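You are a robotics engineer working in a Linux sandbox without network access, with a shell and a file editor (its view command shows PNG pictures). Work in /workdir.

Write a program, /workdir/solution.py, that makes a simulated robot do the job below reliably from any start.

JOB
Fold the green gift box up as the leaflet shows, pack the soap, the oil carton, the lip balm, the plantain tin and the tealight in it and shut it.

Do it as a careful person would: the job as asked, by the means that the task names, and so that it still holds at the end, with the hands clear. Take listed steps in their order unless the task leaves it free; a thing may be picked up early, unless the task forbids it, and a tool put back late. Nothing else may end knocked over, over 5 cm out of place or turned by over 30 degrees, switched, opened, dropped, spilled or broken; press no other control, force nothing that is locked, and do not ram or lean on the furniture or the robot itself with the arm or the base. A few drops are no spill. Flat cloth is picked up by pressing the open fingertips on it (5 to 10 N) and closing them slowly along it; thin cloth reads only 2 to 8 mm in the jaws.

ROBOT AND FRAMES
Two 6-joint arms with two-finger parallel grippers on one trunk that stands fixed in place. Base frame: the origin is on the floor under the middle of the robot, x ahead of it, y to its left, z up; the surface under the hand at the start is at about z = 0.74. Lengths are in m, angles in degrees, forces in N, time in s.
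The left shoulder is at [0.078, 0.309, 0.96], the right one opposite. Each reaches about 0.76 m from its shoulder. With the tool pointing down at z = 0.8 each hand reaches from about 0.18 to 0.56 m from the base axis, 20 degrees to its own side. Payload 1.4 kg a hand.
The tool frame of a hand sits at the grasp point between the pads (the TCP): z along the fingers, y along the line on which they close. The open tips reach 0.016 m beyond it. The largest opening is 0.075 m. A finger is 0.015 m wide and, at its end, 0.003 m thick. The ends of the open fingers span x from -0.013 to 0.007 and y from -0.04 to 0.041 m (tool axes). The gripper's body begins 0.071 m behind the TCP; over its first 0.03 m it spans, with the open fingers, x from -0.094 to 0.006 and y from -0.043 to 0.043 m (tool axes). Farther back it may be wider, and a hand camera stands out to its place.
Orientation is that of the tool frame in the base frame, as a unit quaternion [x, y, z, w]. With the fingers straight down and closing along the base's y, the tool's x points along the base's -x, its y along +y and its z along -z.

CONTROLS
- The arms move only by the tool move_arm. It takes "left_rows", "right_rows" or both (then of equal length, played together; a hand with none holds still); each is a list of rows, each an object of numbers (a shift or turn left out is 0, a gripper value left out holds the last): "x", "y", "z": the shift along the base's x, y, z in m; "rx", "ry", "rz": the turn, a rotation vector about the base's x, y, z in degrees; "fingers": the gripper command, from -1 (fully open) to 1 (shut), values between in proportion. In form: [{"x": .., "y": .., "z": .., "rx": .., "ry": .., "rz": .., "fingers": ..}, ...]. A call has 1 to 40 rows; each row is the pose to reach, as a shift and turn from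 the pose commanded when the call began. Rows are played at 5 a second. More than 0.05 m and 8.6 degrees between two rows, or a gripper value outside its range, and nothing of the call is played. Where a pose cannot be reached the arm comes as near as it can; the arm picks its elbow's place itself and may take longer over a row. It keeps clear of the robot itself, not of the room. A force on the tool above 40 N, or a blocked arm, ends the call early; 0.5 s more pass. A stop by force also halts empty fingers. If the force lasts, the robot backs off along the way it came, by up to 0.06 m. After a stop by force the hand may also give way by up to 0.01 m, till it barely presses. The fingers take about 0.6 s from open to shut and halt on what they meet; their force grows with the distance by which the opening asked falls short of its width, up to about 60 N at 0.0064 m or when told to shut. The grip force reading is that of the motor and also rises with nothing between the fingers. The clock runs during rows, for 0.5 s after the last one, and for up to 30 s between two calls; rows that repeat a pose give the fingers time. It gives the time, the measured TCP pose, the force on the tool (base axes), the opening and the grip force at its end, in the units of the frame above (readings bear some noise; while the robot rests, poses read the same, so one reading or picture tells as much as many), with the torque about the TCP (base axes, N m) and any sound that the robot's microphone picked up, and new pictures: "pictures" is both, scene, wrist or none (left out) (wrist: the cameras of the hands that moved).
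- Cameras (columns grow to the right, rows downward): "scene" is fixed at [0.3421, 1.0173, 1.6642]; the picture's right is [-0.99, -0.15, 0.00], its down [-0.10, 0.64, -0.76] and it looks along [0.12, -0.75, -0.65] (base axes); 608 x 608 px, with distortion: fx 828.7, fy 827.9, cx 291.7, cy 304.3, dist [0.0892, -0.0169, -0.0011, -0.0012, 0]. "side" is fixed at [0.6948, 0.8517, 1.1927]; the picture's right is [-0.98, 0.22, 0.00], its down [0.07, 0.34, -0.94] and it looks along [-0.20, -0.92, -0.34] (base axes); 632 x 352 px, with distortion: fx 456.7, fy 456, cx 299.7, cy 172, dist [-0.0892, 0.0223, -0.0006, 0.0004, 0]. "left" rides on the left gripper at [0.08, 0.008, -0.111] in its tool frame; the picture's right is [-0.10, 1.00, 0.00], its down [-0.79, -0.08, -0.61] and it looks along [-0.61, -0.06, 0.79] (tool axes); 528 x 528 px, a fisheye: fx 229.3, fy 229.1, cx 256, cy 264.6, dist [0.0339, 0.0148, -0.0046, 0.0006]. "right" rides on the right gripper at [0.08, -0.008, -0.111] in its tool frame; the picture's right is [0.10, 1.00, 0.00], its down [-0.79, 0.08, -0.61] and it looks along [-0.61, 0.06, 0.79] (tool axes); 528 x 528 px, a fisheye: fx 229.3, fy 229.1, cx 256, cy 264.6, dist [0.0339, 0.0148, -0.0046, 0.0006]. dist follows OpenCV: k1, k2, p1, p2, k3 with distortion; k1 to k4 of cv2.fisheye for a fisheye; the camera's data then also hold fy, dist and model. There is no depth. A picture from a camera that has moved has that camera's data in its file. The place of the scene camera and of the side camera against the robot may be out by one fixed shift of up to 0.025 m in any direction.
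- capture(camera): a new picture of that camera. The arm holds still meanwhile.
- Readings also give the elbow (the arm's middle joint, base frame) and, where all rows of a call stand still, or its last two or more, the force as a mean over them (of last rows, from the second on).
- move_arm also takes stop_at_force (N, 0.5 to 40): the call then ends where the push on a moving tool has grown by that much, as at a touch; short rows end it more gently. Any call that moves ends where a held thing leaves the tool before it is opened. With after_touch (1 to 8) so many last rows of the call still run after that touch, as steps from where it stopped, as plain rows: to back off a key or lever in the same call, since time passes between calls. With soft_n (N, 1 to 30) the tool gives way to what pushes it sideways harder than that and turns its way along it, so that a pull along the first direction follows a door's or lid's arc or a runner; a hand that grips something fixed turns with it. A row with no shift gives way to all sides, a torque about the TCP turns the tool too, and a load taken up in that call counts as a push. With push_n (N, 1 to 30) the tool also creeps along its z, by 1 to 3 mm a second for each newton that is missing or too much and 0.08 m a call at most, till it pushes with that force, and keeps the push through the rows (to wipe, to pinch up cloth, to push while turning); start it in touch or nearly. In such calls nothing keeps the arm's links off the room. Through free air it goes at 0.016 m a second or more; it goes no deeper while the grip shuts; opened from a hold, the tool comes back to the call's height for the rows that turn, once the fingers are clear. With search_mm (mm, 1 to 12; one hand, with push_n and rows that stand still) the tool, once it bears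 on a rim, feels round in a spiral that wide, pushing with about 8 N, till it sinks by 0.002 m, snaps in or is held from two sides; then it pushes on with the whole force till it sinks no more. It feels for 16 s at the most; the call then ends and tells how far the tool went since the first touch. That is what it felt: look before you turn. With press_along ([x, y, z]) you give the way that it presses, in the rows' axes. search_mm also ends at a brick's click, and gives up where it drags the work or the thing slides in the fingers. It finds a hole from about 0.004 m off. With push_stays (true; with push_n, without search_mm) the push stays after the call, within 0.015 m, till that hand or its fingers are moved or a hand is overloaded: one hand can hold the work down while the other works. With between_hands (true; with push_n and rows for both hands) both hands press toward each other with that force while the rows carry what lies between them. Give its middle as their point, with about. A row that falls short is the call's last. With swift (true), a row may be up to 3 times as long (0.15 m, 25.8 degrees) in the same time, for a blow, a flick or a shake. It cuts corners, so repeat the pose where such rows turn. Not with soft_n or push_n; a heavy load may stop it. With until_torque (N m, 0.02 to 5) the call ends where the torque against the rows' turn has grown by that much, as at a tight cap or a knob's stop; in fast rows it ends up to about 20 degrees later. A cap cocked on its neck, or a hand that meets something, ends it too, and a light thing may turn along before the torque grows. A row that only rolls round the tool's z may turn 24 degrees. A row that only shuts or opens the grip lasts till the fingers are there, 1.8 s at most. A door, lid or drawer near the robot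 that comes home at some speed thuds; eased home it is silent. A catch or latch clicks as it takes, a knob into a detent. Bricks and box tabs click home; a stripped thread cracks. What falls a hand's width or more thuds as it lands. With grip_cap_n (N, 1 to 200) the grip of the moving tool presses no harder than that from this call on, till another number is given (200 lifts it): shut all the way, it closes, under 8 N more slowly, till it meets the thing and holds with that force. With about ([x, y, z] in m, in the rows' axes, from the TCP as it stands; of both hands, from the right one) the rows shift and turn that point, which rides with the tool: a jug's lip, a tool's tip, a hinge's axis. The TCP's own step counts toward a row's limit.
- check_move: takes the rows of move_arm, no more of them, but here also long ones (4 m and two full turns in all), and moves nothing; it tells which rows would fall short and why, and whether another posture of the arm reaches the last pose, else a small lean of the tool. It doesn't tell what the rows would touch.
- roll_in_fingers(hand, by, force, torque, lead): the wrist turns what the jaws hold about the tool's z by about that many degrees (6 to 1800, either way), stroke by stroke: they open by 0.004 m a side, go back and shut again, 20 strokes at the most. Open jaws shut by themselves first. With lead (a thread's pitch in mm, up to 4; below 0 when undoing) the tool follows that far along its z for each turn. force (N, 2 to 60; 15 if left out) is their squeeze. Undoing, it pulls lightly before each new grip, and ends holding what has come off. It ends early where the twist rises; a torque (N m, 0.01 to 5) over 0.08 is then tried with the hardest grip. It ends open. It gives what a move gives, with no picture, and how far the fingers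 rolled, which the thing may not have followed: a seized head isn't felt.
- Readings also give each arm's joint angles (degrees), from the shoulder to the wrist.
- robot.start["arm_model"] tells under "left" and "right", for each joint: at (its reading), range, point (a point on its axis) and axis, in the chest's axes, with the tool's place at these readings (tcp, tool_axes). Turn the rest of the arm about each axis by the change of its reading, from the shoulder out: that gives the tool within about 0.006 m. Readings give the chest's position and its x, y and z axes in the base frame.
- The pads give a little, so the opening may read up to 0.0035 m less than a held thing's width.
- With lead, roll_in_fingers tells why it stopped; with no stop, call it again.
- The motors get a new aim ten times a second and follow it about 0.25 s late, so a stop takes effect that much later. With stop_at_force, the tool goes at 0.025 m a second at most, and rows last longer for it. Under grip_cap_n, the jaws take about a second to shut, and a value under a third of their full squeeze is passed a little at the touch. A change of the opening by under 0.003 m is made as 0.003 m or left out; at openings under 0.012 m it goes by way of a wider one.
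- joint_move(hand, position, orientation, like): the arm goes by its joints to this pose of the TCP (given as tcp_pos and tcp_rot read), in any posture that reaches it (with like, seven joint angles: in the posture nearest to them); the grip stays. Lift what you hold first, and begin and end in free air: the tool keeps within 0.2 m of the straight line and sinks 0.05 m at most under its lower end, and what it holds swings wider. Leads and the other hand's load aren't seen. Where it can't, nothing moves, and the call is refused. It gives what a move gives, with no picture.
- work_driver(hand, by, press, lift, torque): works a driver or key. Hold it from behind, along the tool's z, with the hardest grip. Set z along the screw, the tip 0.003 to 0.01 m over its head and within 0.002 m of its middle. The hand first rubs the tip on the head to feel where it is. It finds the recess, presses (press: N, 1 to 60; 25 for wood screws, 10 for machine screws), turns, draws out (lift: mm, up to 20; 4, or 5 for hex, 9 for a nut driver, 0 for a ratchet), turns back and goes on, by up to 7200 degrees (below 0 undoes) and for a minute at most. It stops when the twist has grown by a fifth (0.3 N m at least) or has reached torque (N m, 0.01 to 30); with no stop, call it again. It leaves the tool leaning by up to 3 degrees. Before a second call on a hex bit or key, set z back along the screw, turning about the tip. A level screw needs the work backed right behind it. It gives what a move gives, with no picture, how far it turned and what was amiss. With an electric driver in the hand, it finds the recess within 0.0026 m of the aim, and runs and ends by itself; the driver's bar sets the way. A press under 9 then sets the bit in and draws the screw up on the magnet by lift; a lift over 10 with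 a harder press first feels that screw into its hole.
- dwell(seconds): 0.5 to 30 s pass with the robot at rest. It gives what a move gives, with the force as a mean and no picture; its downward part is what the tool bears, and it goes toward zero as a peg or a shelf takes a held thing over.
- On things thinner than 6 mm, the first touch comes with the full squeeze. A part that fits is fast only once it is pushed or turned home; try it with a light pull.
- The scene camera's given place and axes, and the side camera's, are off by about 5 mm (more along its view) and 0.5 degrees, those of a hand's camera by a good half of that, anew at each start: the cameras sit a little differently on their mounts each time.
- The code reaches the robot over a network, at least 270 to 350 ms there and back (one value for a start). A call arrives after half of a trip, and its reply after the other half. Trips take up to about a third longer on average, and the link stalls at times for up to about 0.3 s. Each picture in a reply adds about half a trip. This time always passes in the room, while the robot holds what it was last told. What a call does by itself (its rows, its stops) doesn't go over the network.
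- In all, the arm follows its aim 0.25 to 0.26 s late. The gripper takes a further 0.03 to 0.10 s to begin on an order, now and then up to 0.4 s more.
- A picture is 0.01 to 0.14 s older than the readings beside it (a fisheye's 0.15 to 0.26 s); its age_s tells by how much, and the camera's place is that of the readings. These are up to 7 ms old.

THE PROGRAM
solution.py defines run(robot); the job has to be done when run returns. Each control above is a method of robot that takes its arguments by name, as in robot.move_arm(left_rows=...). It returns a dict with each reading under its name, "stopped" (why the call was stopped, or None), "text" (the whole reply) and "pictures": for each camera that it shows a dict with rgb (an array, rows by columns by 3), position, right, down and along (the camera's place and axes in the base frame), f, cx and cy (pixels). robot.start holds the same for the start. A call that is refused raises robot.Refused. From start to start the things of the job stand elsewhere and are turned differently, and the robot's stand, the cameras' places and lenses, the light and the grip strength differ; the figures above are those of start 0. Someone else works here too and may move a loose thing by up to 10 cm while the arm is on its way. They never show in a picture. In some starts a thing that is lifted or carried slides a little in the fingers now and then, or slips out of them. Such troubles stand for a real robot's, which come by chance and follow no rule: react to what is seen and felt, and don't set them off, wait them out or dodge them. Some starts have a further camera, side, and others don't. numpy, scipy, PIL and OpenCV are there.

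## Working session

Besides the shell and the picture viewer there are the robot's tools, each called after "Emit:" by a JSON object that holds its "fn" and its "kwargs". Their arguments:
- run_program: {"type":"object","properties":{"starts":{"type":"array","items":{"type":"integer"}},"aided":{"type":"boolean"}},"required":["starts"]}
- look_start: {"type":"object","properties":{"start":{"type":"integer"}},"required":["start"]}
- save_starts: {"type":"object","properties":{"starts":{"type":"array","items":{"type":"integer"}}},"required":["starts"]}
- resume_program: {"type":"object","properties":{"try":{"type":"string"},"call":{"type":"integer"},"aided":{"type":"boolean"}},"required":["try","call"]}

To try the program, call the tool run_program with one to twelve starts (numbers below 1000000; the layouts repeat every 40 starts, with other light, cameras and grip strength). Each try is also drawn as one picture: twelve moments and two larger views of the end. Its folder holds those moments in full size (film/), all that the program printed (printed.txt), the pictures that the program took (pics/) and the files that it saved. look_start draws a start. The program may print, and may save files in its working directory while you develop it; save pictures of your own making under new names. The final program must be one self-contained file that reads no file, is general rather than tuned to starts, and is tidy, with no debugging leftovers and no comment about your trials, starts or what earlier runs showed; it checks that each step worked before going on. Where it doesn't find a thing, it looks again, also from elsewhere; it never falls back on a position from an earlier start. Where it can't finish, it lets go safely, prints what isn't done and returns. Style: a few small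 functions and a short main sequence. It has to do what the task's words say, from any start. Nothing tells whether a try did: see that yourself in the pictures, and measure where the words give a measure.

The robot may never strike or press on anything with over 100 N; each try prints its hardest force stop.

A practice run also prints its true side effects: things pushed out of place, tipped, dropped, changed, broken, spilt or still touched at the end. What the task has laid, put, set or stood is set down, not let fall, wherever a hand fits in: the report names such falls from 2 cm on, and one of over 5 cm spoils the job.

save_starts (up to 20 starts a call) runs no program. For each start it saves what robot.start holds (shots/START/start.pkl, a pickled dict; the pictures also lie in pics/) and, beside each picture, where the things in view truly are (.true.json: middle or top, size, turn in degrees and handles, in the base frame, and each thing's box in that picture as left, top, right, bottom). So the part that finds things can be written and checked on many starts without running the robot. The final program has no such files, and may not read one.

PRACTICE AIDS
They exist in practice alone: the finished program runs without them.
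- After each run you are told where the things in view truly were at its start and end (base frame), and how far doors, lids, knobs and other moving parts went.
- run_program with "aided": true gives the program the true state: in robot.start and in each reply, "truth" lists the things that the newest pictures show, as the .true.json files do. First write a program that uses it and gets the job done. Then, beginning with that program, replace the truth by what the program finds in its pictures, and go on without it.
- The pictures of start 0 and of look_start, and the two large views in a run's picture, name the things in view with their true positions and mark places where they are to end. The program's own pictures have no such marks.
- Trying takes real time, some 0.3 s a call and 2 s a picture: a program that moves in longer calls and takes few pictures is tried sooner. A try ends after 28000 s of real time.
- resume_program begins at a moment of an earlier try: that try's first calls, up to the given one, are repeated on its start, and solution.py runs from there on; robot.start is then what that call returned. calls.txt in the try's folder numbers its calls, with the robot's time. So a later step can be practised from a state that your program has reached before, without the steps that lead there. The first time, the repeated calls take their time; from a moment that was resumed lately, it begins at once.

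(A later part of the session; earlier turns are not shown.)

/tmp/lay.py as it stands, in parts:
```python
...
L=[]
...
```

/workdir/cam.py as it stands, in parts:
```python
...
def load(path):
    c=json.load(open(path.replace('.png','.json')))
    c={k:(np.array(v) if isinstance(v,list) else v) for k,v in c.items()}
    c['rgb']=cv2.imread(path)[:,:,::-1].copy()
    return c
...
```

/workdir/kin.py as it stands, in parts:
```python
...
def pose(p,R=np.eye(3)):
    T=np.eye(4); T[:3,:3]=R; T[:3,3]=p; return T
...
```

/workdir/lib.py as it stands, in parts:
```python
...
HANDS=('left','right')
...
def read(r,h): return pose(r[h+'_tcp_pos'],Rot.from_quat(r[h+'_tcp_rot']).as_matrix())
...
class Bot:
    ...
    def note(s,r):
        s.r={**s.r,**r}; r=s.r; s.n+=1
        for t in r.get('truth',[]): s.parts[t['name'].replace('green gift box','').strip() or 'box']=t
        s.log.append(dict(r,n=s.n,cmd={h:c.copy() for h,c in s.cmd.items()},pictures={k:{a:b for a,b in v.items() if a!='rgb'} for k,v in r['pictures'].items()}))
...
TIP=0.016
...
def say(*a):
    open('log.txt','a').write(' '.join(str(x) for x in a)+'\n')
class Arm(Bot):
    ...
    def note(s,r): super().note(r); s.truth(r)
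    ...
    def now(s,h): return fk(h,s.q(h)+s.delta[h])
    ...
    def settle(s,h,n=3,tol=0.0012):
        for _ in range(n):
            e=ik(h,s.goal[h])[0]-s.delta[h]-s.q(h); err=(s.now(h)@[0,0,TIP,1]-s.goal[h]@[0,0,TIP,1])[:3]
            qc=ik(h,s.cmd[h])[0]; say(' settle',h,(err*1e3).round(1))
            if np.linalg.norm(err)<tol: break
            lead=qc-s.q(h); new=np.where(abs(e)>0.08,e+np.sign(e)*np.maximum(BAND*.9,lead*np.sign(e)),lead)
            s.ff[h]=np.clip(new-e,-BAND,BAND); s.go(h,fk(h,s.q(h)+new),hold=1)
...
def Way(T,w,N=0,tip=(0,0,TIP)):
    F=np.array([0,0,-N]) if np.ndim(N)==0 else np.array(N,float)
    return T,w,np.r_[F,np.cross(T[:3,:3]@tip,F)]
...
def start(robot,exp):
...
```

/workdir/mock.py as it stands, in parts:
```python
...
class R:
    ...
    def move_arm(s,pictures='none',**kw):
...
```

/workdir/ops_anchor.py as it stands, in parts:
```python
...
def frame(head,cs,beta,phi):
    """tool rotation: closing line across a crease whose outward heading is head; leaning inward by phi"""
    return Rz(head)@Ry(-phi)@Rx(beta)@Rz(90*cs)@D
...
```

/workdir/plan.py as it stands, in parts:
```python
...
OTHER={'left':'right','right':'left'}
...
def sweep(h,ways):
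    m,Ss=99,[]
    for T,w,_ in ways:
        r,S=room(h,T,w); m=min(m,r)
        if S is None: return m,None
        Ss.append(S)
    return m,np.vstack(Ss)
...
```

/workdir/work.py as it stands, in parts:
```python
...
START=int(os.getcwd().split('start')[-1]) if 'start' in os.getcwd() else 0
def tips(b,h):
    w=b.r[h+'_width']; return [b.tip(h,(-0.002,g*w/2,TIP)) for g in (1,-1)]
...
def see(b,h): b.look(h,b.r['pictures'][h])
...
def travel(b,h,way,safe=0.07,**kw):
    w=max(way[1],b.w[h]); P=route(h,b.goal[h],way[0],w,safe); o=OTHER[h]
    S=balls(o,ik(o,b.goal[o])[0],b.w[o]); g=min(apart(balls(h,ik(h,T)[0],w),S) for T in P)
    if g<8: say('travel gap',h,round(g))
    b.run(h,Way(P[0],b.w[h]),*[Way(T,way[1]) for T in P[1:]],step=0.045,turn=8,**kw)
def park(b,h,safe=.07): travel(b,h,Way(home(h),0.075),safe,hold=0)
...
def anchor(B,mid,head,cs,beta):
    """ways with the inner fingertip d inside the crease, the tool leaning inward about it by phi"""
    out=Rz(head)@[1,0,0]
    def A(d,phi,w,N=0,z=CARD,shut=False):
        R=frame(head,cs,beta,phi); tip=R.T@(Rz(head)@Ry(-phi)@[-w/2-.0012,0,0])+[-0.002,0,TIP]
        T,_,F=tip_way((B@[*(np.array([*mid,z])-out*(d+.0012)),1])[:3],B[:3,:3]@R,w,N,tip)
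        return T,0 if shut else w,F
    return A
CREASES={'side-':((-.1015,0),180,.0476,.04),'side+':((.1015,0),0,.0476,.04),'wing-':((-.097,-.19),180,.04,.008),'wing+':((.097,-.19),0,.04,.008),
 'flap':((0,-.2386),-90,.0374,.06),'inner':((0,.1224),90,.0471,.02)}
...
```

```bash
cd /workdir; cat plan.py; cat kin.py; cat box.py
```

```text
from lib import *
import itertools
OTHER={'left':'right','right':'left'}
def sind(a): return np.sin(np.radians(a))
def cosd(a): return np.cos(np.radians(a))
def hand_points(w):
    """corners of the fingers' bases, the body and the camera, in the tool frame"""
    return np.array([[x,g*(w*500+26),-55] for g in (1,-1) for x in (6,-88)]+[[x,y,-71] for x in (-94,6) for y in (-43,43)]+[[100,0,-100]])/1e3
BALLS=[(1,(0,0,.13),.045),(2,(.03,0,.04),.05),(2,(.11,0,.06),.04),(2,(.18,0,.06),.04),(3,(0,0,0),.065),(3,(0,0,-.037),.065),(4,(0,0,0),.065),
       (5,(-.044,0,-.11),.035),(5,(-.07,.025,-.07),.025),(5,(-.07,-.025,-.07),.025),(5,(-.015,.025,-.07),.025),(5,(-.015,-.025,-.07),.025),(5,(.03,0,-.12),.015),(5,(.08,0,-.115),.025)]
def balls(h,q,w):
    F=frames(h,q); B=BALLS+[(5,(x,g*(w/2+t),z),t) for g in (1,-1) for x,z,t in ((-.003,.008,.006),(-.012,-.018,.012),(-.012,-.045,.016),(-.06,-.045,.016))]
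    return np.array([[*(F[k][:3,:3]@p+F[k][:3,3]),r] for k,p,r in B])
def apart(A,B): return (np.linalg.norm(A[:,None,:3]-B[:,:3],axis=2)-A[:,3:]-B[:,3]).min()*1e3
def room(h,T,w):
    """the least margin of a pose (degrees to a joint's end, mm to the table or the trunk), and the arm's shape"""
    q,m=ik(h,T)
    if m<0: return m,None
    P=hand_points(w)@T[:3,:3].T+T[:3,3]; S=balls(h,q,w); hi=S[4:][S[4:,2]>0.83]
    return min(m*2,(P[:,2].min()-TABLE-0.005)*1e3,(hi[:,0]-hi[:,3]-0.145).min()*1e3),S
def sweep(h,ways):
    m,Ss=99,[]
    for T,w,_ in ways:
        r,S=room(h,T,w); m=min(m,r)
        if S is None: return m,None
        Ss.append(S)
    return m,np.vstack(Ss)
def toward(h,p,tilt,turn=0,roll=0):
    """tool rotation that points down and, by tilt, away from the arm's shoulder"""
    a=np.degrees(np.arctan2(*(np.array(p[:2])-SH[h][:2])[::-1]))
    return Rz(a+turn)@Ry(-tilt)@Rz(roll)@D
def tip_way(p,R,w,F=0,tip=(-0.002,0,TIP)): return Way(pose(p-R@tip,R),w,F,tip)
def holds(h,B,spots):
    out=[]
    for s,tilt,turn,roll in itertools.product(spots,(15,30,42),(-35,0,35),(-60,0,60)):
        p=(B@[*s,CARD,1])[:3]; R=toward(h,p,tilt,turn,roll); m,S=sweep(h,[tip_way(p,R,0)])
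        if m>5: out.append((m,S,(s,R),tilt*.05+abs(roll)*.02+abs(turn)*.02))
    return out
def pair(B,works,spots,enough=25):
    """works: (hand, key poses, cost, label). Gives the best of them with a place for the other hand to hold"""
    best=(-999,); H={}; W=[]
    for h,ways,cost,label in works:
        m,S=sweep(h,ways)
        if m>0: W.append((min(m,enough)-cost,m,S,h,cost,label))
    for top,m,S,h,cost,label in sorted(W,key=lambda x:-x[0]):
        if top<=best[0]: break
        if h not in H: H[h]=holds(OTHER[h],B,spots)
        for mh,Sh,hold,ch in H[h]:
            g=apart(S,Sh); s=min(m,mh,g,enough)-cost-ch
            if s>best[0]: best=(s,h,label,hold,(round(m),round(mh),round(g)))
    return best
def frame(head,cs,beta,phi): return Rz(head)@Ry(-phi)@Rx(beta)@Rz(90*cs)@D
def pusher(B,mid,head,cs,beta,gamma=5):
    out=Rz(head)@[1,0,0]
    def A(x,z,w,N=0,H=0,g=gamma):
        R=frame(head,cs,beta,-g); tip=R.T@(Rz(head)@Ry(g)@[w/2,0,0])+[-0.002,0,TIP]
        return tip_way((B@[*(np.array([*mid,z])+out*x),1])[:3],B[:3,:3]@R,w,B[:3,:3]@(-H*out-[0,0,N]),tip)
    return A
def fold_works(B,mid,head,L,span):
    for h,cs,beta,o in itertools.product(HANDS,(1,-1),range(-40,41,10),(-span,0,span)):
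        if beta*cs>-25:
            m=np.array(mid)+(Rz(head)@[0,o,0])[:2]; A=pusher(B,m,head,cs,beta)
            yield h,[A(L+.01,0,.075),A(L+.01,.04,.075),A(-.03,.012,.035)],abs(beta)*.1+abs(o)*60,(m,cs,beta)
FLOOR=[(u,v) for u in (-.04,0,.04) for v in (-.05,.05)]
if __name__=='__main__':
    import sys,time; sys.path.insert(0,'/tmp')
    from lay import L as LAY
    for s,T in enumerate(LAY):
        b=T['green gift box']; B=pose([*b['centre'][:2],.74],Rz(b['yaw']-180)); t=time.time(); o=[]
        for mid,head,L,span,spots in (((-.1015,0),180,.0476,.04,FLOOR),((.1015,0),0,.0476,.04,FLOOR),((0,-.2386),-90,.0374,.06,[(u,-.135) for u in (-.07,0,.07)])):
            r=pair(B,fold_works(B,mid,head,L,span),spots)
            o.append('%4d'%r[0]+(' %s%+d b%3d %-15s'%(r[1][0],*r[2][1:],str(r[4]).replace(' ','')) if len(r)>1 else ' '*25))
        print('%2d %.2f %5.2f %3d'%(s,*b['centre'][:2],b['yaw']%360-180),*o,'%.1f'%(time.time()-t))
import numpy as np
from scipy.spatial.transform import Rotation as Rot
SH={'left':np.array([0.06,0.3,0.96]),'right':np.array([0.06,-0.3,0.96])}
D=np.diag([-1.,1,-1])
LO=np.array([-148,-88,2,-88,2,-118.]); HI=np.array([173,118,175,88,178,118.])
def Rx(a): a=np.radians(a); c,s=np.cos(a),np.sin(a); return np.array([[1,0,0],[0,c,-s],[0,s,c]])
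def Ry(a): a=np.radians(a); c,s=np.cos(a),np.sin(a); return np.array([[c,0,s],[0,1,0],[-s,0,c]])
def Rz(a): a=np.radians(a); c,s=np.cos(a),np.sin(a); return np.array([[c,-s,0],[s,c,0],[0,0,1]])
def pose(p,R=np.eye(3)):
    T=np.eye(4); T[:3,:3]=R; T[:3,3]=p; return T
def frames(h,q):
    g=1 if h=='right' else -1
    R1=Rz(g*q[0]); p2=SH[h]+R1@[0.02,0,0]
    R2=R1@Ry(q[1]); p3=p2+R2@[0,0,0.264]
    R3=R2@Ry(q[2]-90); p4=p3+R3@[0.245,0,0.06]
    R4=R3@Ry(q[3]-90); w=p4+R4@[0,0,-0.074]
    R5=R4@Rx(-g*(q[4]-90)); R6=R5@Rz(-g*q[5])@D
    return [pose(SH[h],R1),pose(p2,R2),pose(p3,R3),pose(p4,R4),pose(w,R5),pose(w+R6@[0.044,0,0.1663],R6)]
def fk(h,q): return frames(h,q)[-1]
def ik(h,T):
    """joint angles and the margin (deg) to the nearest limit; negative if unreachable"""
    g=1 if h=='right' else -1
    R=T[:3,:3]; w=T[:3,3]-R@[0.044,0,0.1663]-SH[h]
    a=np.degrees(np.arctan2(w[1],w[0])); M=Rz(-a)@R@D
    b=np.degrees(np.arcsin(np.clip(-M[1,2],-1,1))); p=np.degrees(np.arctan2(M[0,2],M[2,2])); c=np.degrees(np.arctan2(M[1,0],M[1,1]))
    r=np.hypot(w[0],w[1])-0.02+0.074*np.sin(np.radians(p)); z=w[2]+0.074*np.cos(np.radians(p))
    L1,L2=0.264,np.hypot(0.245,0.06); d=np.hypot(r,z)
    ce=(d*d-L1*L1-L2*L2)/(2*L1*L2); e=np.arccos(np.clip(ce,-1,1))
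    q2=np.degrees(np.arctan2(r,z)-np.arctan2(L2*np.sin(e),L1+L2*np.cos(e))); q3=np.degrees(e+np.arctan2(0.06,0.245))
    q=np.array([g*a,q2,q3,p+180-q2-q3,90-g*b,-g*c])
    m=min((q-LO).min(),(HI-q).min(),(L1+L2-d)*1000)
    return q,m
def q6(q7): return np.delete(np.array(q7,float),2)
if __name__=='__main__':
    import pickle
    np.set_printoptions(precision=4,suppress=True)
    for h,q,p,r in [('left',[-0.8,43.4,0,95.6,45.2,11.2,-4.5],[0.4177,0.1422,0.9],[0.002,0.773,-0.635,0.001]),('right',[41.8,51.9,0,66.2,19.4,120.2,29.3],[0.5491,0.0507,0.8661],[-0.004,0.905,0.006,0.426])]:
        print(fk(h,q6(q))[:3,3],p,ik(h,pose(p,Rot.from_quat(r).as_matrix())),q)
def jac(h,q,tip=(0,0,0)):
    F=frames(h,q); g=1 if h=='right' else -1; p=(F[-1]@[*tip,1])[:3]
    ax=[g*F[0][:3,2],F[1][:3,1],F[2][:3,1],F[3][:3,1],-g*F[4][:3,0],-g*F[4][:3,2]]; at=[F[0],F[1],F[2],F[3],F[4],F[4]]
    return np.array([np.r_[np.cross(a,p-T[:3,3]),a] for a,T in zip(ax,at)]).T
import numpy as np, cv2
from scipy.ndimage import map_coordinates
from kin import *
from cam import camT, proj, proj_c
CARD=0.0028; TABLE=0.74
def _both(half): return half+[(-u,v) for u,v in half[::-1]]
# name: parent, point on crease, crease axis, outline (mm in the flat blank)
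PANELS={'floor':(None,(0,0),(1,0),_both([(101.5,66.5),(101.5,-66.5)])),
 'front':('floor',(0,66.5),(1,0),_both([(100.3,115.5),(100.3,66.5)])),
 'top':('front',(0,115.5),(1,0),_both([(97.5,122.4),(97.5,115.5)])),
 'inner':('top',(0,122.4),(1,0),_both([(37,169.5),(38,172.5),(71,172.5),(72,169.5),(94.6,169.5),(97.5,122.4)])),
 'back':('floor',(0,-66.5),(-1,0),_both([(100.3,-66.5),(100.3,-115.7)])),
 'lid':('back',(0,-115.7),(-1,0),_both([(97,-115.7),(97,-238.6)])),
 'flap':('lid',(0,-238.6),(-1,0),_both([(90.5,-238.6),(79.8,-276)]))}
for g,n in ((1,'+'),(-1,'-')):
    m=lambda pts:[(g*u,v) for u,v in pts][::g]
    PANELS['side'+n]=('floor',(g*101.5,0),(0,-g),m([(101.5,63.2),(149.1,63.2),(149.1,-63.2),(101.5,-63.2)]))
    PANELS['fear'+n]=('side'+n,(0,63.2),(1,0),m([(103,123.3),(137.7,123.3),(147.3,103),(147.4,63.2),(103,63.2)]))
    PANELS['bear'+n]=('side'+n,(0,-63.2),(-1,0),m([(103,-63.2),(147.4,-63.2),(147.3,-97),(138,-117.1),(103,-117.1)]))
    PANELS['wing'+n]=('lid',(g*97,0),(0,-g),m([(97,-119.8),(110.6,-125.8),(120.8,-136.4),(130.4,-151.7),(136.9,-167),(136.9,-213),(97,-229)]))
NAMES=list(PANELS)
TRUE={'front wall':'front','wall top':'top','inner wall':'inner','back wall':'back','lid':'lid','lid flap':'flap'}
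for s,n in (('left','+'),('right','-')): TRUE.update({s+' side':'side'+n,s+' front ear':'fear'+n,s+' back ear':'bear'+n,s+' lid wing':'wing'+n})
def panel_poses(ang):
    out={'floor':np.eye(4)}
    for n,(par,p,a,_) in PANELS.items():
        if par:
            t=ang.get(n,0.); R=Rx(t*a[0]) if a[0] else Ry(t*a[1]); c=np.array([p[0]/1e3,p[1]/1e3,CARD/2])
            out[n]=out[par]@pose(c-R@c,R)
    return out
def _samples(step=4.):
    P,N,I=[],[],[]
    for k,(_,_,_,poly) in enumerate(PANELS.values()):
        poly=np.array(poly,float)
        for a,b in zip(poly,np.roll(poly,-1,0)):
            l=np.linalg.norm(b-a); m=int(l/step) if l>8 else 0
            for s in (np.arange(m)+.5)/max(m,1): P.append([*(a+s*(b-a))/1e3,0]); N.append([(a-b)[1]/l,(b-a)[0]/l,0]); I.append(k)
    return np.array(P),np.array(N),np.array(I)
EP,EN,EI=_samples()
def place(Ts,I,P): return np.einsum('nij,nj->ni',Ts[I,:3,:3],P)+Ts[I,:3,3]
def stack(C,ang):
    pp=panel_poses(ang); return C@np.array([pp[n] for n in NAMES])
def hidden(Ts,X,skip=None):
    """points X (camera frame) that some panel hides; panels in Ts are given in the camera frame"""
    out=np.zeros(len(X),bool)
    for k,n in enumerate(NAMES):
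        Ti=np.linalg.inv(Ts[k]); o=Ti[:3,3]; d=X@Ti[:3,:3].T
        t=(CARD/2-o[2])/np.where(abs(d[:,2])<1e-9,1e-9,d[:,2]); q=(o[:2]+t[:,None]*d[:,:2])*1e3
        poly=cv2.convexHull(np.float32(PANELS[n][3]),clockwise=False)[:,0]; e=np.roll(poly,-1,0)-poly
        ins=((e[:,0]*(q[:,None,1]-poly[:,1])-e[:,1]*(q[:,None,0]-poly[:,0]))>=0).all(1)&(t>0)&(t<1)
        out|=ins if skip is None else ins&(skip!=k)
    return out
def rim(c,Ts,outline=True):
    """model edge points on the silhouette: panel coords, panel index, pixel, outward normal"""
    X=place(Ts,EI,EP); up=Ts[EI,:3,2]; Nw=np.einsum('nij,nj->ni',Ts[EI,:3,:3],EN)
    top=((X*Nw).sum(1)*(X*up).sum(1))<0
    P=EP+top[:,None]*[0,0,CARD]; X=place(Ts,EI,P); uv=proj_c(c,X)
    tn=proj_c(c,X+np.cross(up,Nw)*1e-4)-uv; n=np.c_[tn[:,1],-tn[:,0]]; n/=np.linalg.norm(n,axis=1)[:,None]+1e-12
    side=np.cross(np.cross(up,Nw),X); side/=np.linalg.norm(side,axis=1)[:,None]
    side*=np.sign((side*(Nw+np.where(top,1,-1)[:,None]*up)).sum(1))[:,None]
    n*=np.sign(((proj_c(c,X+side*1e-4)-uv)*n).sum(1))[:,None]
    h,w=c['rgb'].shape[:2]; r=np.linalg.norm(X,axis=1)
    ok=(uv>5).all(1)&(uv[:,0]<w-5)&(uv[:,1]<h-5)&(X[:,2]>0.42*r)
    off=side*(3.5*r/c['f'])[:,None]
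    ok&=~hidden(Ts,(X+off)*9)&~hidden(Ts,(X+off*.4)*9) if outline else ~hidden(Ts,X*.985,EI)
    return P[ok],EI[ok],uv[ok],n[ok]
def prep(c):
    if 'green' not in c:
        f=cv2.GaussianBlur(c['rgb'].astype(np.float32),(0,0),0.7)
        c['green']=(f[...,1]-f[...,0])/(f[...,1]+f[...,0]+20); c['value']=f.max(-1)
    return c
def edges(c,uv,n,R):
    s=np.arange(-R-2.5,R+2.6,.5); Q=uv[:,None]+s[None,:,None]*n[:,None]
    G,V=(map_coordinates(c[k],[Q[...,1],Q[...,0]],order=1) for k in ('green','value'))
    cr=(G[:,4:-6]>0.02)&(G[:,5:-5]<=0.02)&(G[:,10:]<-0.05)&(G[:,:-10]>0.08)&(V[:,10:]>45)
    k=np.argmin(np.where(cr,abs(s[4:-6]),999),1); i=np.arange(len(k)); ok=cr[i,k]; k=k+4
    return ok,uv+(s[k]+.5*(G[i,k]-0.02)/(G[i,k]-G[i,k+1]+1e-9))[:,None]*n
def fit(views,x0,cov,radii=(20,12,7,4,3,2)):
    """views: (picture, function from the parameters to the panels' poses in its camera frame)"""
    x=x0.copy(); W=np.linalg.inv(cov); sd=np.sqrt(np.diag(cov))
    for R in radii:
        obs=[]
        for c,f in views:
            P,I,uv,n=rim(prep(c),f(x)); ok,E=edges(c,uv,n,R); obs.append((c,f,P[ok],I[ok],E[ok],n[ok],len(ok)))
        res=lambda x:np.concatenate([((proj_c(c,place(f(x),I,P))-E)*n).sum(1) for c,f,P,I,E,n,_ in obs])
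        r=res(x); J=np.array([(res(x+np.eye(len(x))[k]*sd[k]*1e-3)-r)/(sd[k]*1e-3) for k in range(len(x))]).T
        dx=np.zeros(len(x)); sc=max(R/4,.5)
        for _ in range(5):
            w=1/(1+((r+J@dx)/sc)**2)/(3*sc)**2; H=J.T@(J*w[:,None])+W
            dx=-np.linalg.solve(H,J.T@(w*r)+W@(x-x0))
        x=x+dx
    r=res(x)
    return x,np.linalg.inv(H),int((abs(r)<1).sum()),sum(o[-1] for o in obs)
def draw(c,Ts,scale=1):
    im=cv2.resize(c['rgb'][:,:,::-1],None,fx=scale,fy=scale,interpolation=cv2.INTER_CUBIC)
    for o,col in ((False,(255,0,255)),(True,(0,0,255))):
        for p in rim(c,Ts,o)[2]: cv2.circle(im,tuple(np.round(((p+.5)*scale-.5)*8).astype(int).tolist()),6,col,-1,cv2.LINE_AA,3)
    return im
```

View /workdir/start0/pics/000_scene.png

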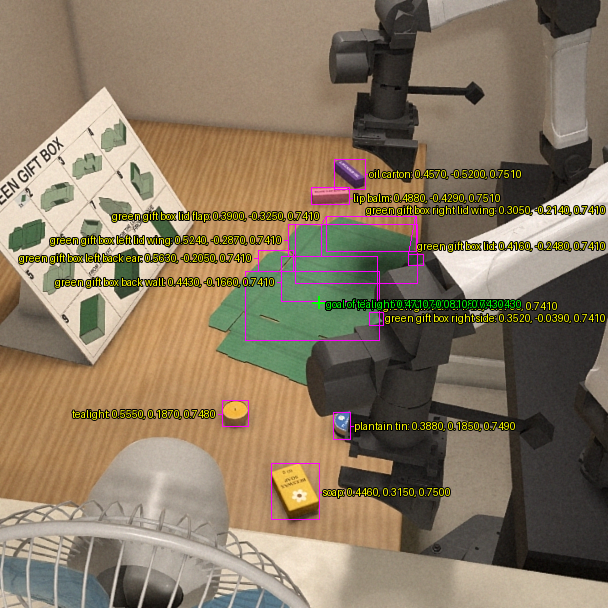

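```bash
cd /workdir; cat cam.py finger.py brief.py last.sh mock.py mont.py; cat /tmp/lay.py; ls runs | tail -3; ls runs/034* ; ls v | head -50; nproc; free -g
```

```text
import numpy as np, cv2, json, pickle
def load(path):
    c=json.load(open(path.replace('.png','.json')))
    c={k:(np.array(v) if isinstance(v,list) else v) for k,v in c.items()}
    c['rgb']=cv2.imread(path)[:,:,::-1].copy()
    return c
def camT(c):
    T=np.eye(4); R=np.c_[c['right'],c['down'],c['along']]
    u,_,vt=np.linalg.svd(R); T[:3,:3]=u@vt; T[:3,3]=c['position']; return T
def proj_c(c,P):
    x,y,z=P[...,0],P[...,1],P[...,2]; d=c.get('dist',np.zeros(5))
    if c.get('model')=='fisheye':
        r=np.hypot(x,y)+1e-12; t=np.arctan2(r,z); t2=t*t
        s=t*(1+t2*(d[0]+t2*(d[1]+t2*(d[2]+t2*d[3]))))/r
        a,b=x*s,y*s
    else:
        a,b=x/z,y/z; r2=a*a+b*b; k=1+r2*(d[0]+r2*(d[1]+r2*d[4]))
        a,b=a*k+2*d[2]*a*b+d[3]*(r2+2*a*a),b*k+d[2]*(r2+2*b*b)+2*d[3]*a*b
    return np.stack([c['f']*a+c['cx'],c.get('fy',c['f'])*b+c['cy']],-1)
def proj(c,P,T=None):
    T=camT(c) if T is None else T
    return proj_c(c,(np.asarray(P)-T[:3,3])@T[:3,:3])
def rays_c(c,uv):
    uv=np.asarray(uv,float); K=np.array([[c['f'],0,c['cx']],[0,c.get('fy',c['f']),c['cy']],[0,0,1]])
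    if c.get('model')=='fisheye':
        a=(uv[...,0]-c['cx'])/c['f']; b=(uv[...,1]-c['cy'])/c['fy']; r=np.hypot(a,b)+1e-12; t=r.copy(); d=c['dist']
        for _ in range(12):
            t2=t*t; t=r/(1+t2*(d[0]+t2*(d[1]+t2*(d[2]+t2*d[3]))))
        return np.stack([a/r*np.sin(t),b/r*np.sin(t),np.cos(t)],-1)
    p=cv2.undistortPoints(uv.reshape(-1,1,2),K,np.array(c['dist'],float)).reshape(uv.shape)
    v=np.concatenate([p,np.ones(p.shape[:-1]+(1,))],-1); return v/np.linalg.norm(v,axis=-1,keepdims=True)
def sample(c,P,T=None):
    uv=proj(c,P,T).astype(np.float32)
    return cv2.remap(c['rgb'],uv[...,0],uv[...,1],cv2.INTER_CUBIC)
def pinhole(c,look,up,fov=50,n=600,T=None):
    T=camT(c) if T is None else T
    z=np.asarray(look)-T[:3,3]; z/=np.linalg.norm(z); x=np.cross(z,up); x/=np.linalg.norm(x); y=np.cross(z,x)
    g=np.linspace(-1,1,n)*np.tan(np.radians(fov/2)); X,Y=np.meshgrid(g,g)
    return sample(c,T[:3,3]+z+X[...,None]*x+Y[...,None]*y,T)
import glob, os
def loadrun(d):
    L=pickle.load(open(d+'/log.pkl','rb'))
    for name in ['left','right','scene','side']:
        fs=[f for f in sorted(glob.glob(d+f'/pics/*_{name}.png')) if not os.path.basename(f).startswith('000')]
        rs=[r for r in L if name in r['pictures']]
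        for r,f in zip(rs[::-1],fs[::-1]): r['pictures'][name]['rgb']=cv2.imread(f)[:,:,::-1].copy(); r['pictures'][name]['file']=f
    return L
import numpy as np, cv2
from scipy.ndimage import map_coordinates
from scipy.spatial.transform import Rotation as Rot
from kin import pose
from cam import proj
# outline of a finger as its camera sees it (tool frame, mm; y from the pad's face)
OUT=np.array([[-36,0,-30],[-31.1,0,-22],[-27.3,0,-16],[-23.6,0,-10],[-20.3,0,-5],[-17.1,0,0],[-12.9,0,5],[-7.6,0,11],[-5,.3,15.4],[6,3.6,8],[6,5.1,0],[6,6.9,-10],[6,8.9,-16],[6,11.4,-22],[6,14.8,-30],[6,18.1,-38.]])
def outline(c,M,w,O):
    uv=np.array([proj(c,(O+[0,w*500,0])*[1,g,1]/1e3,M) for g in (1,-1)]); t=np.gradient(uv,axis=1)
    n=np.stack([-t[...,1],t[...,0]],-1)*np.array([-1,1])[:,None,None]
    return uv.reshape(-1,2),(n/np.linalg.norm(n,axis=-1,keepdims=True)).reshape(-1,2)
def mount(c,M,w,O=OUT):
    V=np.log(cv2.GaussianBlur(c['rgb'].astype(np.float32),(0,0),0.7).max(-1)+60); x=np.zeros(6); sd=np.array([3,3,3,.3,.3,.3])
    at=lambda x:M@pose(x[:3]/1e3,Rot.from_rotvec(x[3:],degrees=True).as_matrix())
    for R in (18,12,8,5,3,2,2):
        uv,n=outline(c,at(x),w,O); s=np.arange(-R,R+.01,.1); Q=uv[:,None]+s[:,None]*n[:,None]
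        g=lambda d:map_coordinates(V,(Q+d*n[:,None]).T[::-1],order=1).T
        G=g(1)-g(-1); G=G-.5*np.maximum(g(-2)-4.9,0); k=G.argmax(1); r=s[k]; ok=G.max(1)>.15
        J=np.array([((outline(c,at(x+e*.01),w,O)[0]-uv)*n).sum(1)/.01 for e in np.eye(6)]).T; dx=np.zeros(6)
        for _ in range(6):
            W=ok/(1+((r-J@dx)/max(R/5,.4))**2)/max(R/5,.4)**2
            dx=np.linalg.solve(J.T@(J*W[:,None])+np.diag(1/sd**2),J.T@(W*r)-x/sd**2)
        x=x+dx
    return at(x),x,np.where(ok,r-J@dx,np.nan)
"""short form of the newest run's logs: only the angles that changed"""
import sys,glob,re
n=sorted(glob.glob('/workdir/runs/*'))[-1].split('/')[-1][:3]; drop=sys.argv[1] if len(sys.argv)>1 else 'settle|look'
for d in sorted(glob.glob(f'/workdir/runs/{n}_*')):
    if len(sys.argv)>2 and not d.endswith('start'+sys.argv[2]): continue
    print('==',d[14:]); old={}
    for l in open(d+'/log.txt'):
        if re.search(drop,l) or re.match(r'\s*(File|\^|~|y"|out=|s\.play|say\()',l): continue
        A=dict(re.findall(r'(\w+[+-]?)=(-?\d+)',l)); l=re.sub(r'\w+[+-]?=-?\d+','',l)
        if re.match(r'\d+ t',l):
            l=re.sub(r' F \[[^]]*\]','',l.rstrip())+' '+' '.join(f'{k}={A.get(k,0)}' for k in {**old,**A} if abs(int(A.get(k,0))-int(old.get(k,0)))>1); old={**{k:0 for k in old},**A}
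        print(re.sub(r'\s+',' ',l).replace('[ ','[').replace(' ]',']')[:190])
cd /workdir; n=$(ls -d runs/* | tail -1 | cut -c6-8); for d in runs/${n}_*; do echo "== $d"; grep -Ev "${1:-settle|more}" $d/log.txt | sed 's/  */ /g; s/\[ /[/g; s/ \]/]/g' | cut -c1-${2:-200}; done; date
"""kinematic stand-in that only catches coding errors and reach problems"""
import sys,os,pickle,json,glob,re; sys.path.insert(0,'/workdir')
import numpy as np
from scipy.spatial.transform import Rotation as Rot
S=int(sys.argv[1]); os.makedirs(f'/tmp/mock_start{S}',exist_ok=True); os.chdir(f'/tmp/mock_start{S}'); open('log.txt','w')
import lib, kin
lib.Arm.look=lambda s,h,c=None:s.ang.update({k:(s.ang.get(k,0)+31)%124 if k[:4] in ("side","wing","flap") else 0 for k in lib.NAMES[1:]})
lib.Arm.truth=(lambda f:lambda s,r:None if s.ang else f(s,r))(lib.Arm.truth)
class R:
    def __init__(s):
        s.start=pickle.load(open(f'/workdir/shots/{S%40}/start.pkl','rb')); s.start['truth']=[t for f in glob.glob(f'/workdir/shots/{S%40}/pics/*.true.json') for t in json.load(open(f))['things']]
        s.r=dict(s.start); s.k=0
    def move_arm(s,pictures='none',**kw):
        for h in ('left','right'):
            rows=kw.get(h+'_rows')
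            if not rows: continue
            P=np.array([[r[k] for k in ('x','y','z')] for r in rows]); assert len(rows)<=40 and np.linalg.norm(np.diff(np.r_[[[0,0,0]],P],axis=0),axis=1).max()<0.05
            r=rows[-1]; s.r[h+'_tcp_pos']=np.array(s.r[h+'_tcp_pos'])+P[-1]; s.r[h+'_tcp_rot']=(Rot.from_rotvec([r['rx'],r['ry'],r['rz']],degrees=True)*Rot.from_quat(s.r[h+'_tcp_rot'])).as_quat()
            if 'fingers' in r: s.r[h+'_width']=(1-r['fingers'])*.0375
            s.r['time']+=len(rows)*.2+.9; s.k+=1; s.r[h+'_gripper_force']=8 if s.r[h+'_width']>.04 else 0
        s.r['stopped']=None; s.r['text']='time'; return dict(s.r)
    def dwell(s,seconds): return dict(s.r)
    def capture(s,camera): return dict(s.r)
import runpy; r=R(); runpy.run_path('/workdir/solution.py')['run'](r); print('time',r.r['time'],'calls',r.k)
print(''.join(l for l in open('log.txt') if not re.match(r' settle|\d+ ',l)))
import sys, cv2, numpy as np
def mont(files, cols, size=None, labels=None):
    ims=[cv2.imread(f) if isinstance(f,str) else f for f in files]
    if size: ims=[cv2.resize(i,(size,int(size*i.shape[0]/i.shape[1])),interpolation=cv2.INTER_AREA if size<i.shape[1] else cv2.INTER_CUBIC) for i in ims]
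    h=max(i.shape[0] for i in ims); w=max(i.shape[1] for i in ims)
    rows=(len(ims)+cols-1)//cols
    out=np.zeros((rows*h,cols*w,3),np.uint8)
    for k,i in enumerate(ims):
        r,c=divmod(k,cols); out[r*h:r*h+i.shape[0],c*w:c*w+i.shape[1]]=i
        if labels: cv2.putText(out,str(labels[k]),(c*w+4,r*h+16),0,0.55,(0,255,255),2)
    return out
import sys; sys.path.insert(0,'/workdir')
import json
from kin import *
L=[]
for s in range(40):
    T={}
    for c in ('scene','left','right','side'):
        try:
            for t in json.load(open(f'/workdir/shots/{s}/pics/000_{c}.true.json'))['things']: T[t['name']]=t
        except FileNotFoundError: pass
    L.append(T)
def gp(w): return np.array([[x,g*(w*500+t),z] for g in (1,-1) for x,t,z in ((6,26,-55),(-88,26,-55))]+[[x,y,-71] for x in (-94,6) for y in (-43,43)]+[[95,0,-100]])/1e3
def score(h,B,mid,head,cs,beta,Lp,lean=34):
    m=99; out=Rz(head)@[1,0,0]
    for phi,w,r in ((-3,Lp+.01,0),(lean,Lp,0),(0,0,Lp-.018),(40,0,Lp-.018)):
        R=Rz(head)@Ry(-phi)@Rx(beta)@Rz(90*cs)@D; n=Rz(head)@Ry(-phi)
        T=B@pose(np.array([*mid,0.003])+n@[w/2,0,r]-R@[0,0,0.016],R)
        P=gp(w)@T[:3,:3].T+T[:3,3]
        m=min(m,ik(h,T)[1],(P[:,2].min()-0.745)*1e3,((P[:,0]-0.17)*1e3)[P[:,2]>0.82].min(initial=99))
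    return m
def best(B,mid,head,Lp,span=0.04):
    t=Rz(head)@[0,1,0]
    return max((round(score(h,B,np.array(mid)+t[:2]*o,head,cs,b,Lp)),-abs(b),h[0],cs,b,o) for h in ('left','right') for cs in (1,-1) for b in range(-40,41,10) for o in (-span,0,span))
if __name__=='__main__':
  for s,T in enumerate(L):
    b=T['green gift box']; B=pose([*b['centre'][:2],.74],Rz(b['yaw']-180))
    f=lambda r:'%4d %s%+d b%3d'%(r[0],r[2],r[3],r[4])
    print('%2d'%s,b['centre'][:2],round((b['yaw'])%360-180),'near',f(best(B,(-.1015,0),180,.0476)),'far',f(best(B,(.1015,0),0,.0476)),'flap',f(best(B,(0,-.2386),-90,.0374,.06)),'nw',f(best(B,(-.097,-.19),180,.04,.01)),'fw',f(best(B,(.097,-.19),0,.04,.01)))
033_start5
034_start24
034_start64
runs/034_start24:
calls.txt
film
film.png
log.pkl
log.txt
look003_right.png
look005_left.png
pics
printed.txt
snaps.pkl
solution.py

runs/034_start64:
calls.txt
film
film.png
log.pkl
log.txt
look003_right.png
look005_left.png
pics
printed.txt
snaps.pkl
solution.py
a.png
2
               total        used        free      shared  buff/cache   available
Mem:               3           0           3           0           0           3
Swap:              0           0           0
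```

```bash
cd /workdir; python3 - <<'E'
import sys; sys.path.insert(0,'/tmp')
from lay import L
import json
print(json.dumps(list(L[24].values()),indent=None)[:5000])
for s,T in enumerate(L):
    b=T['green gift box']; print(s,b['centre'][:2],round(b['yaw']%360-180), [ (k[:6],v['centre'][:2]) for k,v in T.items() if 'gift box' not in k and 'leaf' in k])
E
```

```text
[{"name": "green gift box", "centre": [0.398, -0.106, 0.741], "size": [0.203, 0.133, 0.003], "yaw": 156.0, "tilt": 0, "foot_top_z": [0.74, 0.743], "box": [277, 167, 376, 216]}, {"name": "soap", "centre": [0.339, 0.307, 0.75], "size": [0.044, 0.07, 0.021], "yaw": -7.0, "tilt": 0, "foot_top_z": [0.74, 0.761], "box": [238, 288, 287, 336]}, {"name": "green gift box inside", "top": [0.397, -0.107, 0.743], "size": [0.176, 0.096], "yaw": 156.0}, {"name": "oil carton", "centre": [0.38, -0.518, 0.751], "size": [0.023, 0.084, 0.022], "yaw": 153.0, "tilt": 0, "foot_top_z": [0.74, 0.762], "box": [364, 124, 388, 137]}, {"name": "lip balm", "centre": [0.389, -0.411, 0.751], "size": [0.023, 0.074, 0.022], "yaw": -65.0, "tilt": 0, "foot_top_z": [0.74, 0.762], "box": [351, 137, 377, 147]}, {"name": "plantain tin", "centre": [0.345, 0.199, 0.749], "size": [0.04, 0.04, 0.019], "yaw": 168.0, "tilt": 0, "foot_top_z": [0.74, 0.759], "box": [279, 257, 302, 279]}, {"name": "tealight", "centre": [0.458, 0.235, 0.748], "size": [0.038, 0.038, 0.017], "yaw": -103.0, "tilt": 0, "foot_top_z": [0.74, 0.757], "box": [213, 253, 236, 274]}, {"name": "green gift box lid", "centre": [0.325, -0.267, 0.741], "moves": "turns", "axis": [-0.91, 0.41, 0.0], "pivot": [0.35, -0.211, 0.741], "now": -0.0, "shut_open": [90.0, 0.0], "box": [331, 150, 416, 187]}, {"name": "green gift box back wall", "centre": [0.361, -0.189, 0.741], "moves": "turns", "axis":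 [-0.91, 0.41, 0.0], "pivot": [0.371, -0.166, 0.741], "now": -0.0, "shut_open": [90.0, 0.0], "box": [316, 162, 388, 196]}, {"name": "green gift box left lid wing", "centre": [0.429, -0.317, 0.741], "handles": [[0.438, -0.334, 0.741]], "moves": "turns", "axis": [-0.41, -0.91, 0.0], "pivot": [0.413, -0.307, 0.741], "now": 0.0, "shut_open": [90.0, 0.0], "box": [329, 148, 358, 161]}, {"name": "green gift box lid flap", "centre": [0.292, -0.342, 0.741], "handles": [[0.286, -0.353, 0.741]], "moves": "turns", "axis": [-0.91, 0.41, 0.0], "pivot": [0.3, -0.323, 0.741], "now": 0.0, "shut_open": [90.0, 0.0], "box": [361, 148, 419, 172]}, {"name": "green gift box right front ear", "centre": [0.321, 0.03, 0.741], "handles": [[0.335, 0.049, 0.741]], "moves": "turns", "axis": [0.91, -0.41, 0.0], "pivot": [0.309, 0.004, 0.741], "now": -0.0, "shut_open": [90.0, 0.0], "box": [318, 215, 353, 234]}, {"name": "green gift box left back ear", "centre": [0.476, -0.24, 0.741], "handles": [[0.458, -0.255, 0.741]], "moves": "turns", "axis": [-0.91, 0.41, 0.0], "pivot": [0.488, -0.215, 0.741], "now": 0.0, "shut_open": [90.0, 0.0], "box": [303, 157, 329, 167]}, {"name": "green gift box right lid wing", "centre": [0.219, -0.222, 0.741], "handles": [[0.201, -0.227, 0.741]], "moves": "turns", "axis": [0.41, 0.91, 0.0], "pivot": [0.237, -0.227, 0.741], "now": 0.0, "shut_open": [90.0, 0.0], "box": [388, 173, 424, 189]}, {"name": "green gift box right back ear", "centre": [0.246, -0.137, 0.741], "handles": [[0.241, -0.157, 0.741]], "moves": "turns", "axis": [-0.91, 0.41, 0.0], "pivot": [0.257, -0.111, 0.741], "now": 0.0, "shut_open": [90.0, 0.0], "box": [376, 188, 402, 204]}, {"name": "green gift box right side", "centre": [0.283, -0.054, 0.741], "moves": "turns", "axis": [0.41, 0.91, 0.0], "pivot": [0.306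, -0.064, 0.741], "now": 0.0, "shut_open": [90.0, 0.0], "box": [337, 195, 391, 225]}]
0 [0.472, -0.079] -18 []
1 [0.49, -0.077] -7 []
2 [0.429, -0.002] 6 []
3 [0.477, 0.001] -8 []
4 [0.455, 0.0] -14 []
5 [0.418, -0.017] -13 []
6 [0.405, 0.042] -9 []
7 [0.479, 0.014] 10 []
8 [0.491, 0.003] -11 []
9 [0.495, 0.099] -1 []
10 [0.368, 0.068] 24 []
11 [0.426, 0.08] -9 []
12 [0.411, -0.019] 5 []
13 [0.447, -0.054] 17 []
14 [0.489, -0.061] -3 []
15 [0.524, 0.043] -13 []
16 [0.435, 0.009] -7 []
17 [0.38, -0.008] 3 []
18 [0.461, 0.069] 7 []
19 [0.448, 0.008] -6 []
20 [0.339, -0.024] 16 []
21 [0.422, 0.098] 15 []
22 [0.469, -0.05] 0 []
23 [0.318, 0.046] 22 []
24 [0.398, -0.106] -24 []
25 [0.42, 0.094] -25 []
26 [0.463, 0.074] -1 []
27 [0.434, -0.01] -4 []
28 [0.413, -0.029] -6 []
29 [0.331, 0.074] -2 []
30 [0.381, 0.021] -6 []
31 [0.424, 0.103] -7 []
32 [0.47, -0.08] 20 []
33 [0.431, 0.047] 1 []
34 [0.405, 0.019] -13 []
35 [0.476, 0.052] -1 []
36 [0.394, -0.103] -20 []
37 [0.451, -0.033] -12 []
38 [0.477, 0.066] 6 []
39 [0.367, 0.033] 3 []
```

```bash
cd /workdir; cat > solution.py <<'E'
import sys; sys.path.insert(0,'/workdir')
from work import *
import json
def run(robot): start(robot,exp)
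def resync(b,h):
    b.cmd[h]=read(b.r,h); b.load[h]=np.zeros(6); b.ff[h]=np.zeros(6); b.w[h]=.075
    for k in range(3):
        try: b.note(b.robot.move_arm(**{h+'_rows':[dict(z=z,fingers=-1) for z in (.01,.025,.045,.06)]},pictures='none',grip_cap_n=200))
        except b.robot.Refused as e: say('refused',str(e)[:80])
        if b.r[h+'_tcp_pos'][2]>.8: break
    T=pose([0,0,.005])@read(b.r,h)
    b.note(b.robot.joint_move(hand=h,position=T[:3,3].tolist(),orientation=Rot.from_matrix(T[:3,:3]).as_quat().tolist())); b.cmd[h]=T; b.goal[h]=b.now(h)
def grip(B,mid,head,cs,beta):
    out=Rz(head)@[1,0,0]
    def A(x,z,phi,w,side,Ni=0,No=0,H=0,shut=False):
        R=frame(head,cs,beta,phi); tp=lambda g:R.T@(Rz(head)@Ry(-phi)@[g*w/2,0,0])+[-0.002,0,TIP]
        p=(B@[*(np.array([*mid,z])+out*x),1])[:3]; Rw=B[:3,:3]@R; T=pose(p-Rw@tp(side),Rw)
        return T,0 if shut else w,Way(T,w,Ni,tp(-1))[2]+Way(T,w,B[:3,:3]@(-H*out-[0,0,No]),tp(1))[2]
    return A
def choices(b,name):
    mid,head,L,span=CREASES[name]; out=[]
    for h,cs,beta in itertools.product(HANDS,(1,-1),range(-40,41,10)):
        if beta*cs>-25:
            A=anchor(b.B,np.array(mid),head,cs,beta)
            r=sweep(h,[A(.012,-10,.07),A(.012,-4,.07,z=.05),A(.012,20,.06)])[0]
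            if r>10: out.append((h,cs,beta))
    return out
def exp(b):
    rng=np.random.default_rng(START+1); park(b,'left'); park(b,'right')
    for name in ['side-','side+','flap','inner','wing-','wing+']*2:
        C=choices(b,name)
        if not C: continue
        p=np.exp(-np.abs([c[2] for c in C])/15.); h,cs,beta=C[rng.choice(len(C),p=p/p.sum())]; mid,head,L,_=CREASES[name]; mid=np.array(mid)
        try:
            if b.goal[OTHER[h]][2,3]<.93: park(b,OTHER[h])
            travel(b,h,anchor(b.B,mid,head,cs,beta)(.015,0,.07,z=.04),hold=2,pic='wrist'); see(b,h)
        except Exception as e: say('travel',name,str(e)[:80]); resync(b,h); continue
        for k in range(5):
            if b.ang[name]>2: break
            P=dict(name=name,h=h,cs=cs,beta=int(beta),d=round(rng.uniform(3,18),1),N=round(rng.uniform(8,20)),No=round(rng.uniform(2,12)),cap=round(np.exp(rng.uniform(1.1,3.1))),n=int(rng.choice([2,4,8])),align=int(rng.random()<.6))
            d,N,No,n=P['d']/1e3,P['N'],P['No'],P['n']; A=grip(b.B.copy(),mid,head,cs,beta); B0=b.B.copy(); out=B0[:3,:3]@Rz(head)@[1,0,0]; sh=lambda:round(-(b.B-B0)[:3,3]@out*1e3,1)
            try:
                if P['align']:
                    w=L+d; p0=-np.degrees(CARD/w); x=L-.004
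                    b.run(h,A(L+.006,.02,-9,w,1),A(L+.006,.008,-9,w,1),step=.012,hold=0,grip_cap_n=200); b.settle(h,1)
                    b.run(h,A(L+.006,.004,-9,w,1),A(L+.006,0,-9,w,1),A(L+.006,0,-9,w,1,0,3),*[A(y,0,-9,w,1,0,3,2) for y in (L+.003,L,x)],A(x,0,-6,w,1,0,3),A(x,0,p0,w,1,0,3),A(x,0,p0,w,1,N*.6,No),hold=0); xa=x-w
                else:
                    w=L+d+.005; p0=-np.degrees(CARD/w); xa=-d
                    b.run(h,A(xa,.02,p0,w,-1),A(xa,.011,p0,w,-1),step=.012,hold=0,grip_cap_n=200); b.settle(h,1)
                    b.run(h,A(xa,.007,p0,w,-1),A(xa,CARD,p0,w,-1),A(xa,CARD,p0,w,-1,2,1),A(xa,CARD,p0,w,-1,N*.6,2),A(xa,CARD,p0,w-.005,-1,N*.6,2),A(xa,CARD,p0,w-.005,-1,N*.6,No),hold=0); w=L+d
                P.update(s0=sh(),w0=b.r[h+'_width']*1e3); b.w[h]=0
                b.run(h,A(xa,CARD,p0,w,-1,N*.6,No,shut=True),hold=1,grip_cap_n=P['cap']); P.update(s1=sh(),w1=b.r[h+'_width']*1e3,g1=b.r[h+'_gripper_force'],a1=b.ang[name])
                b.run(h,A(xa,CARD,p0,w,-1,N,0,shut=True),*[A(xa,CARD,p,w,-1,N,shut=True) for p in np.linspace(p0,11,n+1)[1:]],turn=8,hold=0)
                P.update(s2=sh(),w2=b.r[h+'_width']*1e3,g2=b.r[h+'_gripper_force'],a2=b.ang[name],tilt=b.box['tilt'],F=np.linalg.norm(b.r[h+'_ft_force']).round(),ang={k:round(v) for k,v in b.ang.items() if abs(v)>1.5},tips=[t.tolist() for t in tips(b,h)],reach=round(np.linalg.norm((b.goal[h][:3,3]-SH[h])[:2]),3)); b.w[h]=.07
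                b.run(h,A(xa,CARD,11,.07,-1,N*.5),A(xa,CARD,8,.07,-1),A(xa,.015,0,.07,-1),hold=0,grip_cap_n=200)
            except Exception as e:
                P['err']=str(e)[:60]+str(b.r['stopped'])[:40]; resync(b,h)
            P['t']=b.r['time']; open('trials.txt','a').write(json.dumps(P)+'\n')
E
python3 mock.py 24 | tail -5; tail -2 /tmp/mock_start24/trials.txt
```

```text
time 260.60000000000014 calls 106

{"name": "inner", "h": "right", "cs": 1, "beta": -20, "d": 4.2, "N": 13, "No": 2, "cap": 3, "n": 8, "align": 0, "s0": 0.0, "w0": 51.300000000000004, "s1": 0.0, "w1": 0.0, "g1": 0, "a1": 0, "s2": 0.0, "w2": 0.0, "g2": 0, "a2": 0, "tilt": 0, "F": 1.0, "ang": {"wing+": 31, "flap": 31, "wing-": 31, "side-": 31, "side+": 31}, "tips": [[-27.9, 113.4, -42.1], [-27.9, 113.4, -42.1]], "reach": 0.508, "t": 237.60000000000014}
{"name": "inner", "h": "right", "cs": 1, "beta": -20, "d": 10.4, "N": 10, "No": 8, "cap": 7, "n": 4, "align": 1, "s0": 0.0, "w0": 57.5, "s1": 0.0, "w1": 0.0, "g1": 0, "a1": 0, "s2": 0.0, "w2": 0.0, "g2": 0, "a2": 0, "tilt": 0, "F": 1.0, "ang": {"wing+": 31, "flap": 31, "wing-": 31, "side-": 31, "side+": 31}, "tips": [[-20.7, 114.7, -28.1], [-20.7, 114.7, -28.1]], "reach": 0.502, "t": 249.20000000000013}
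```

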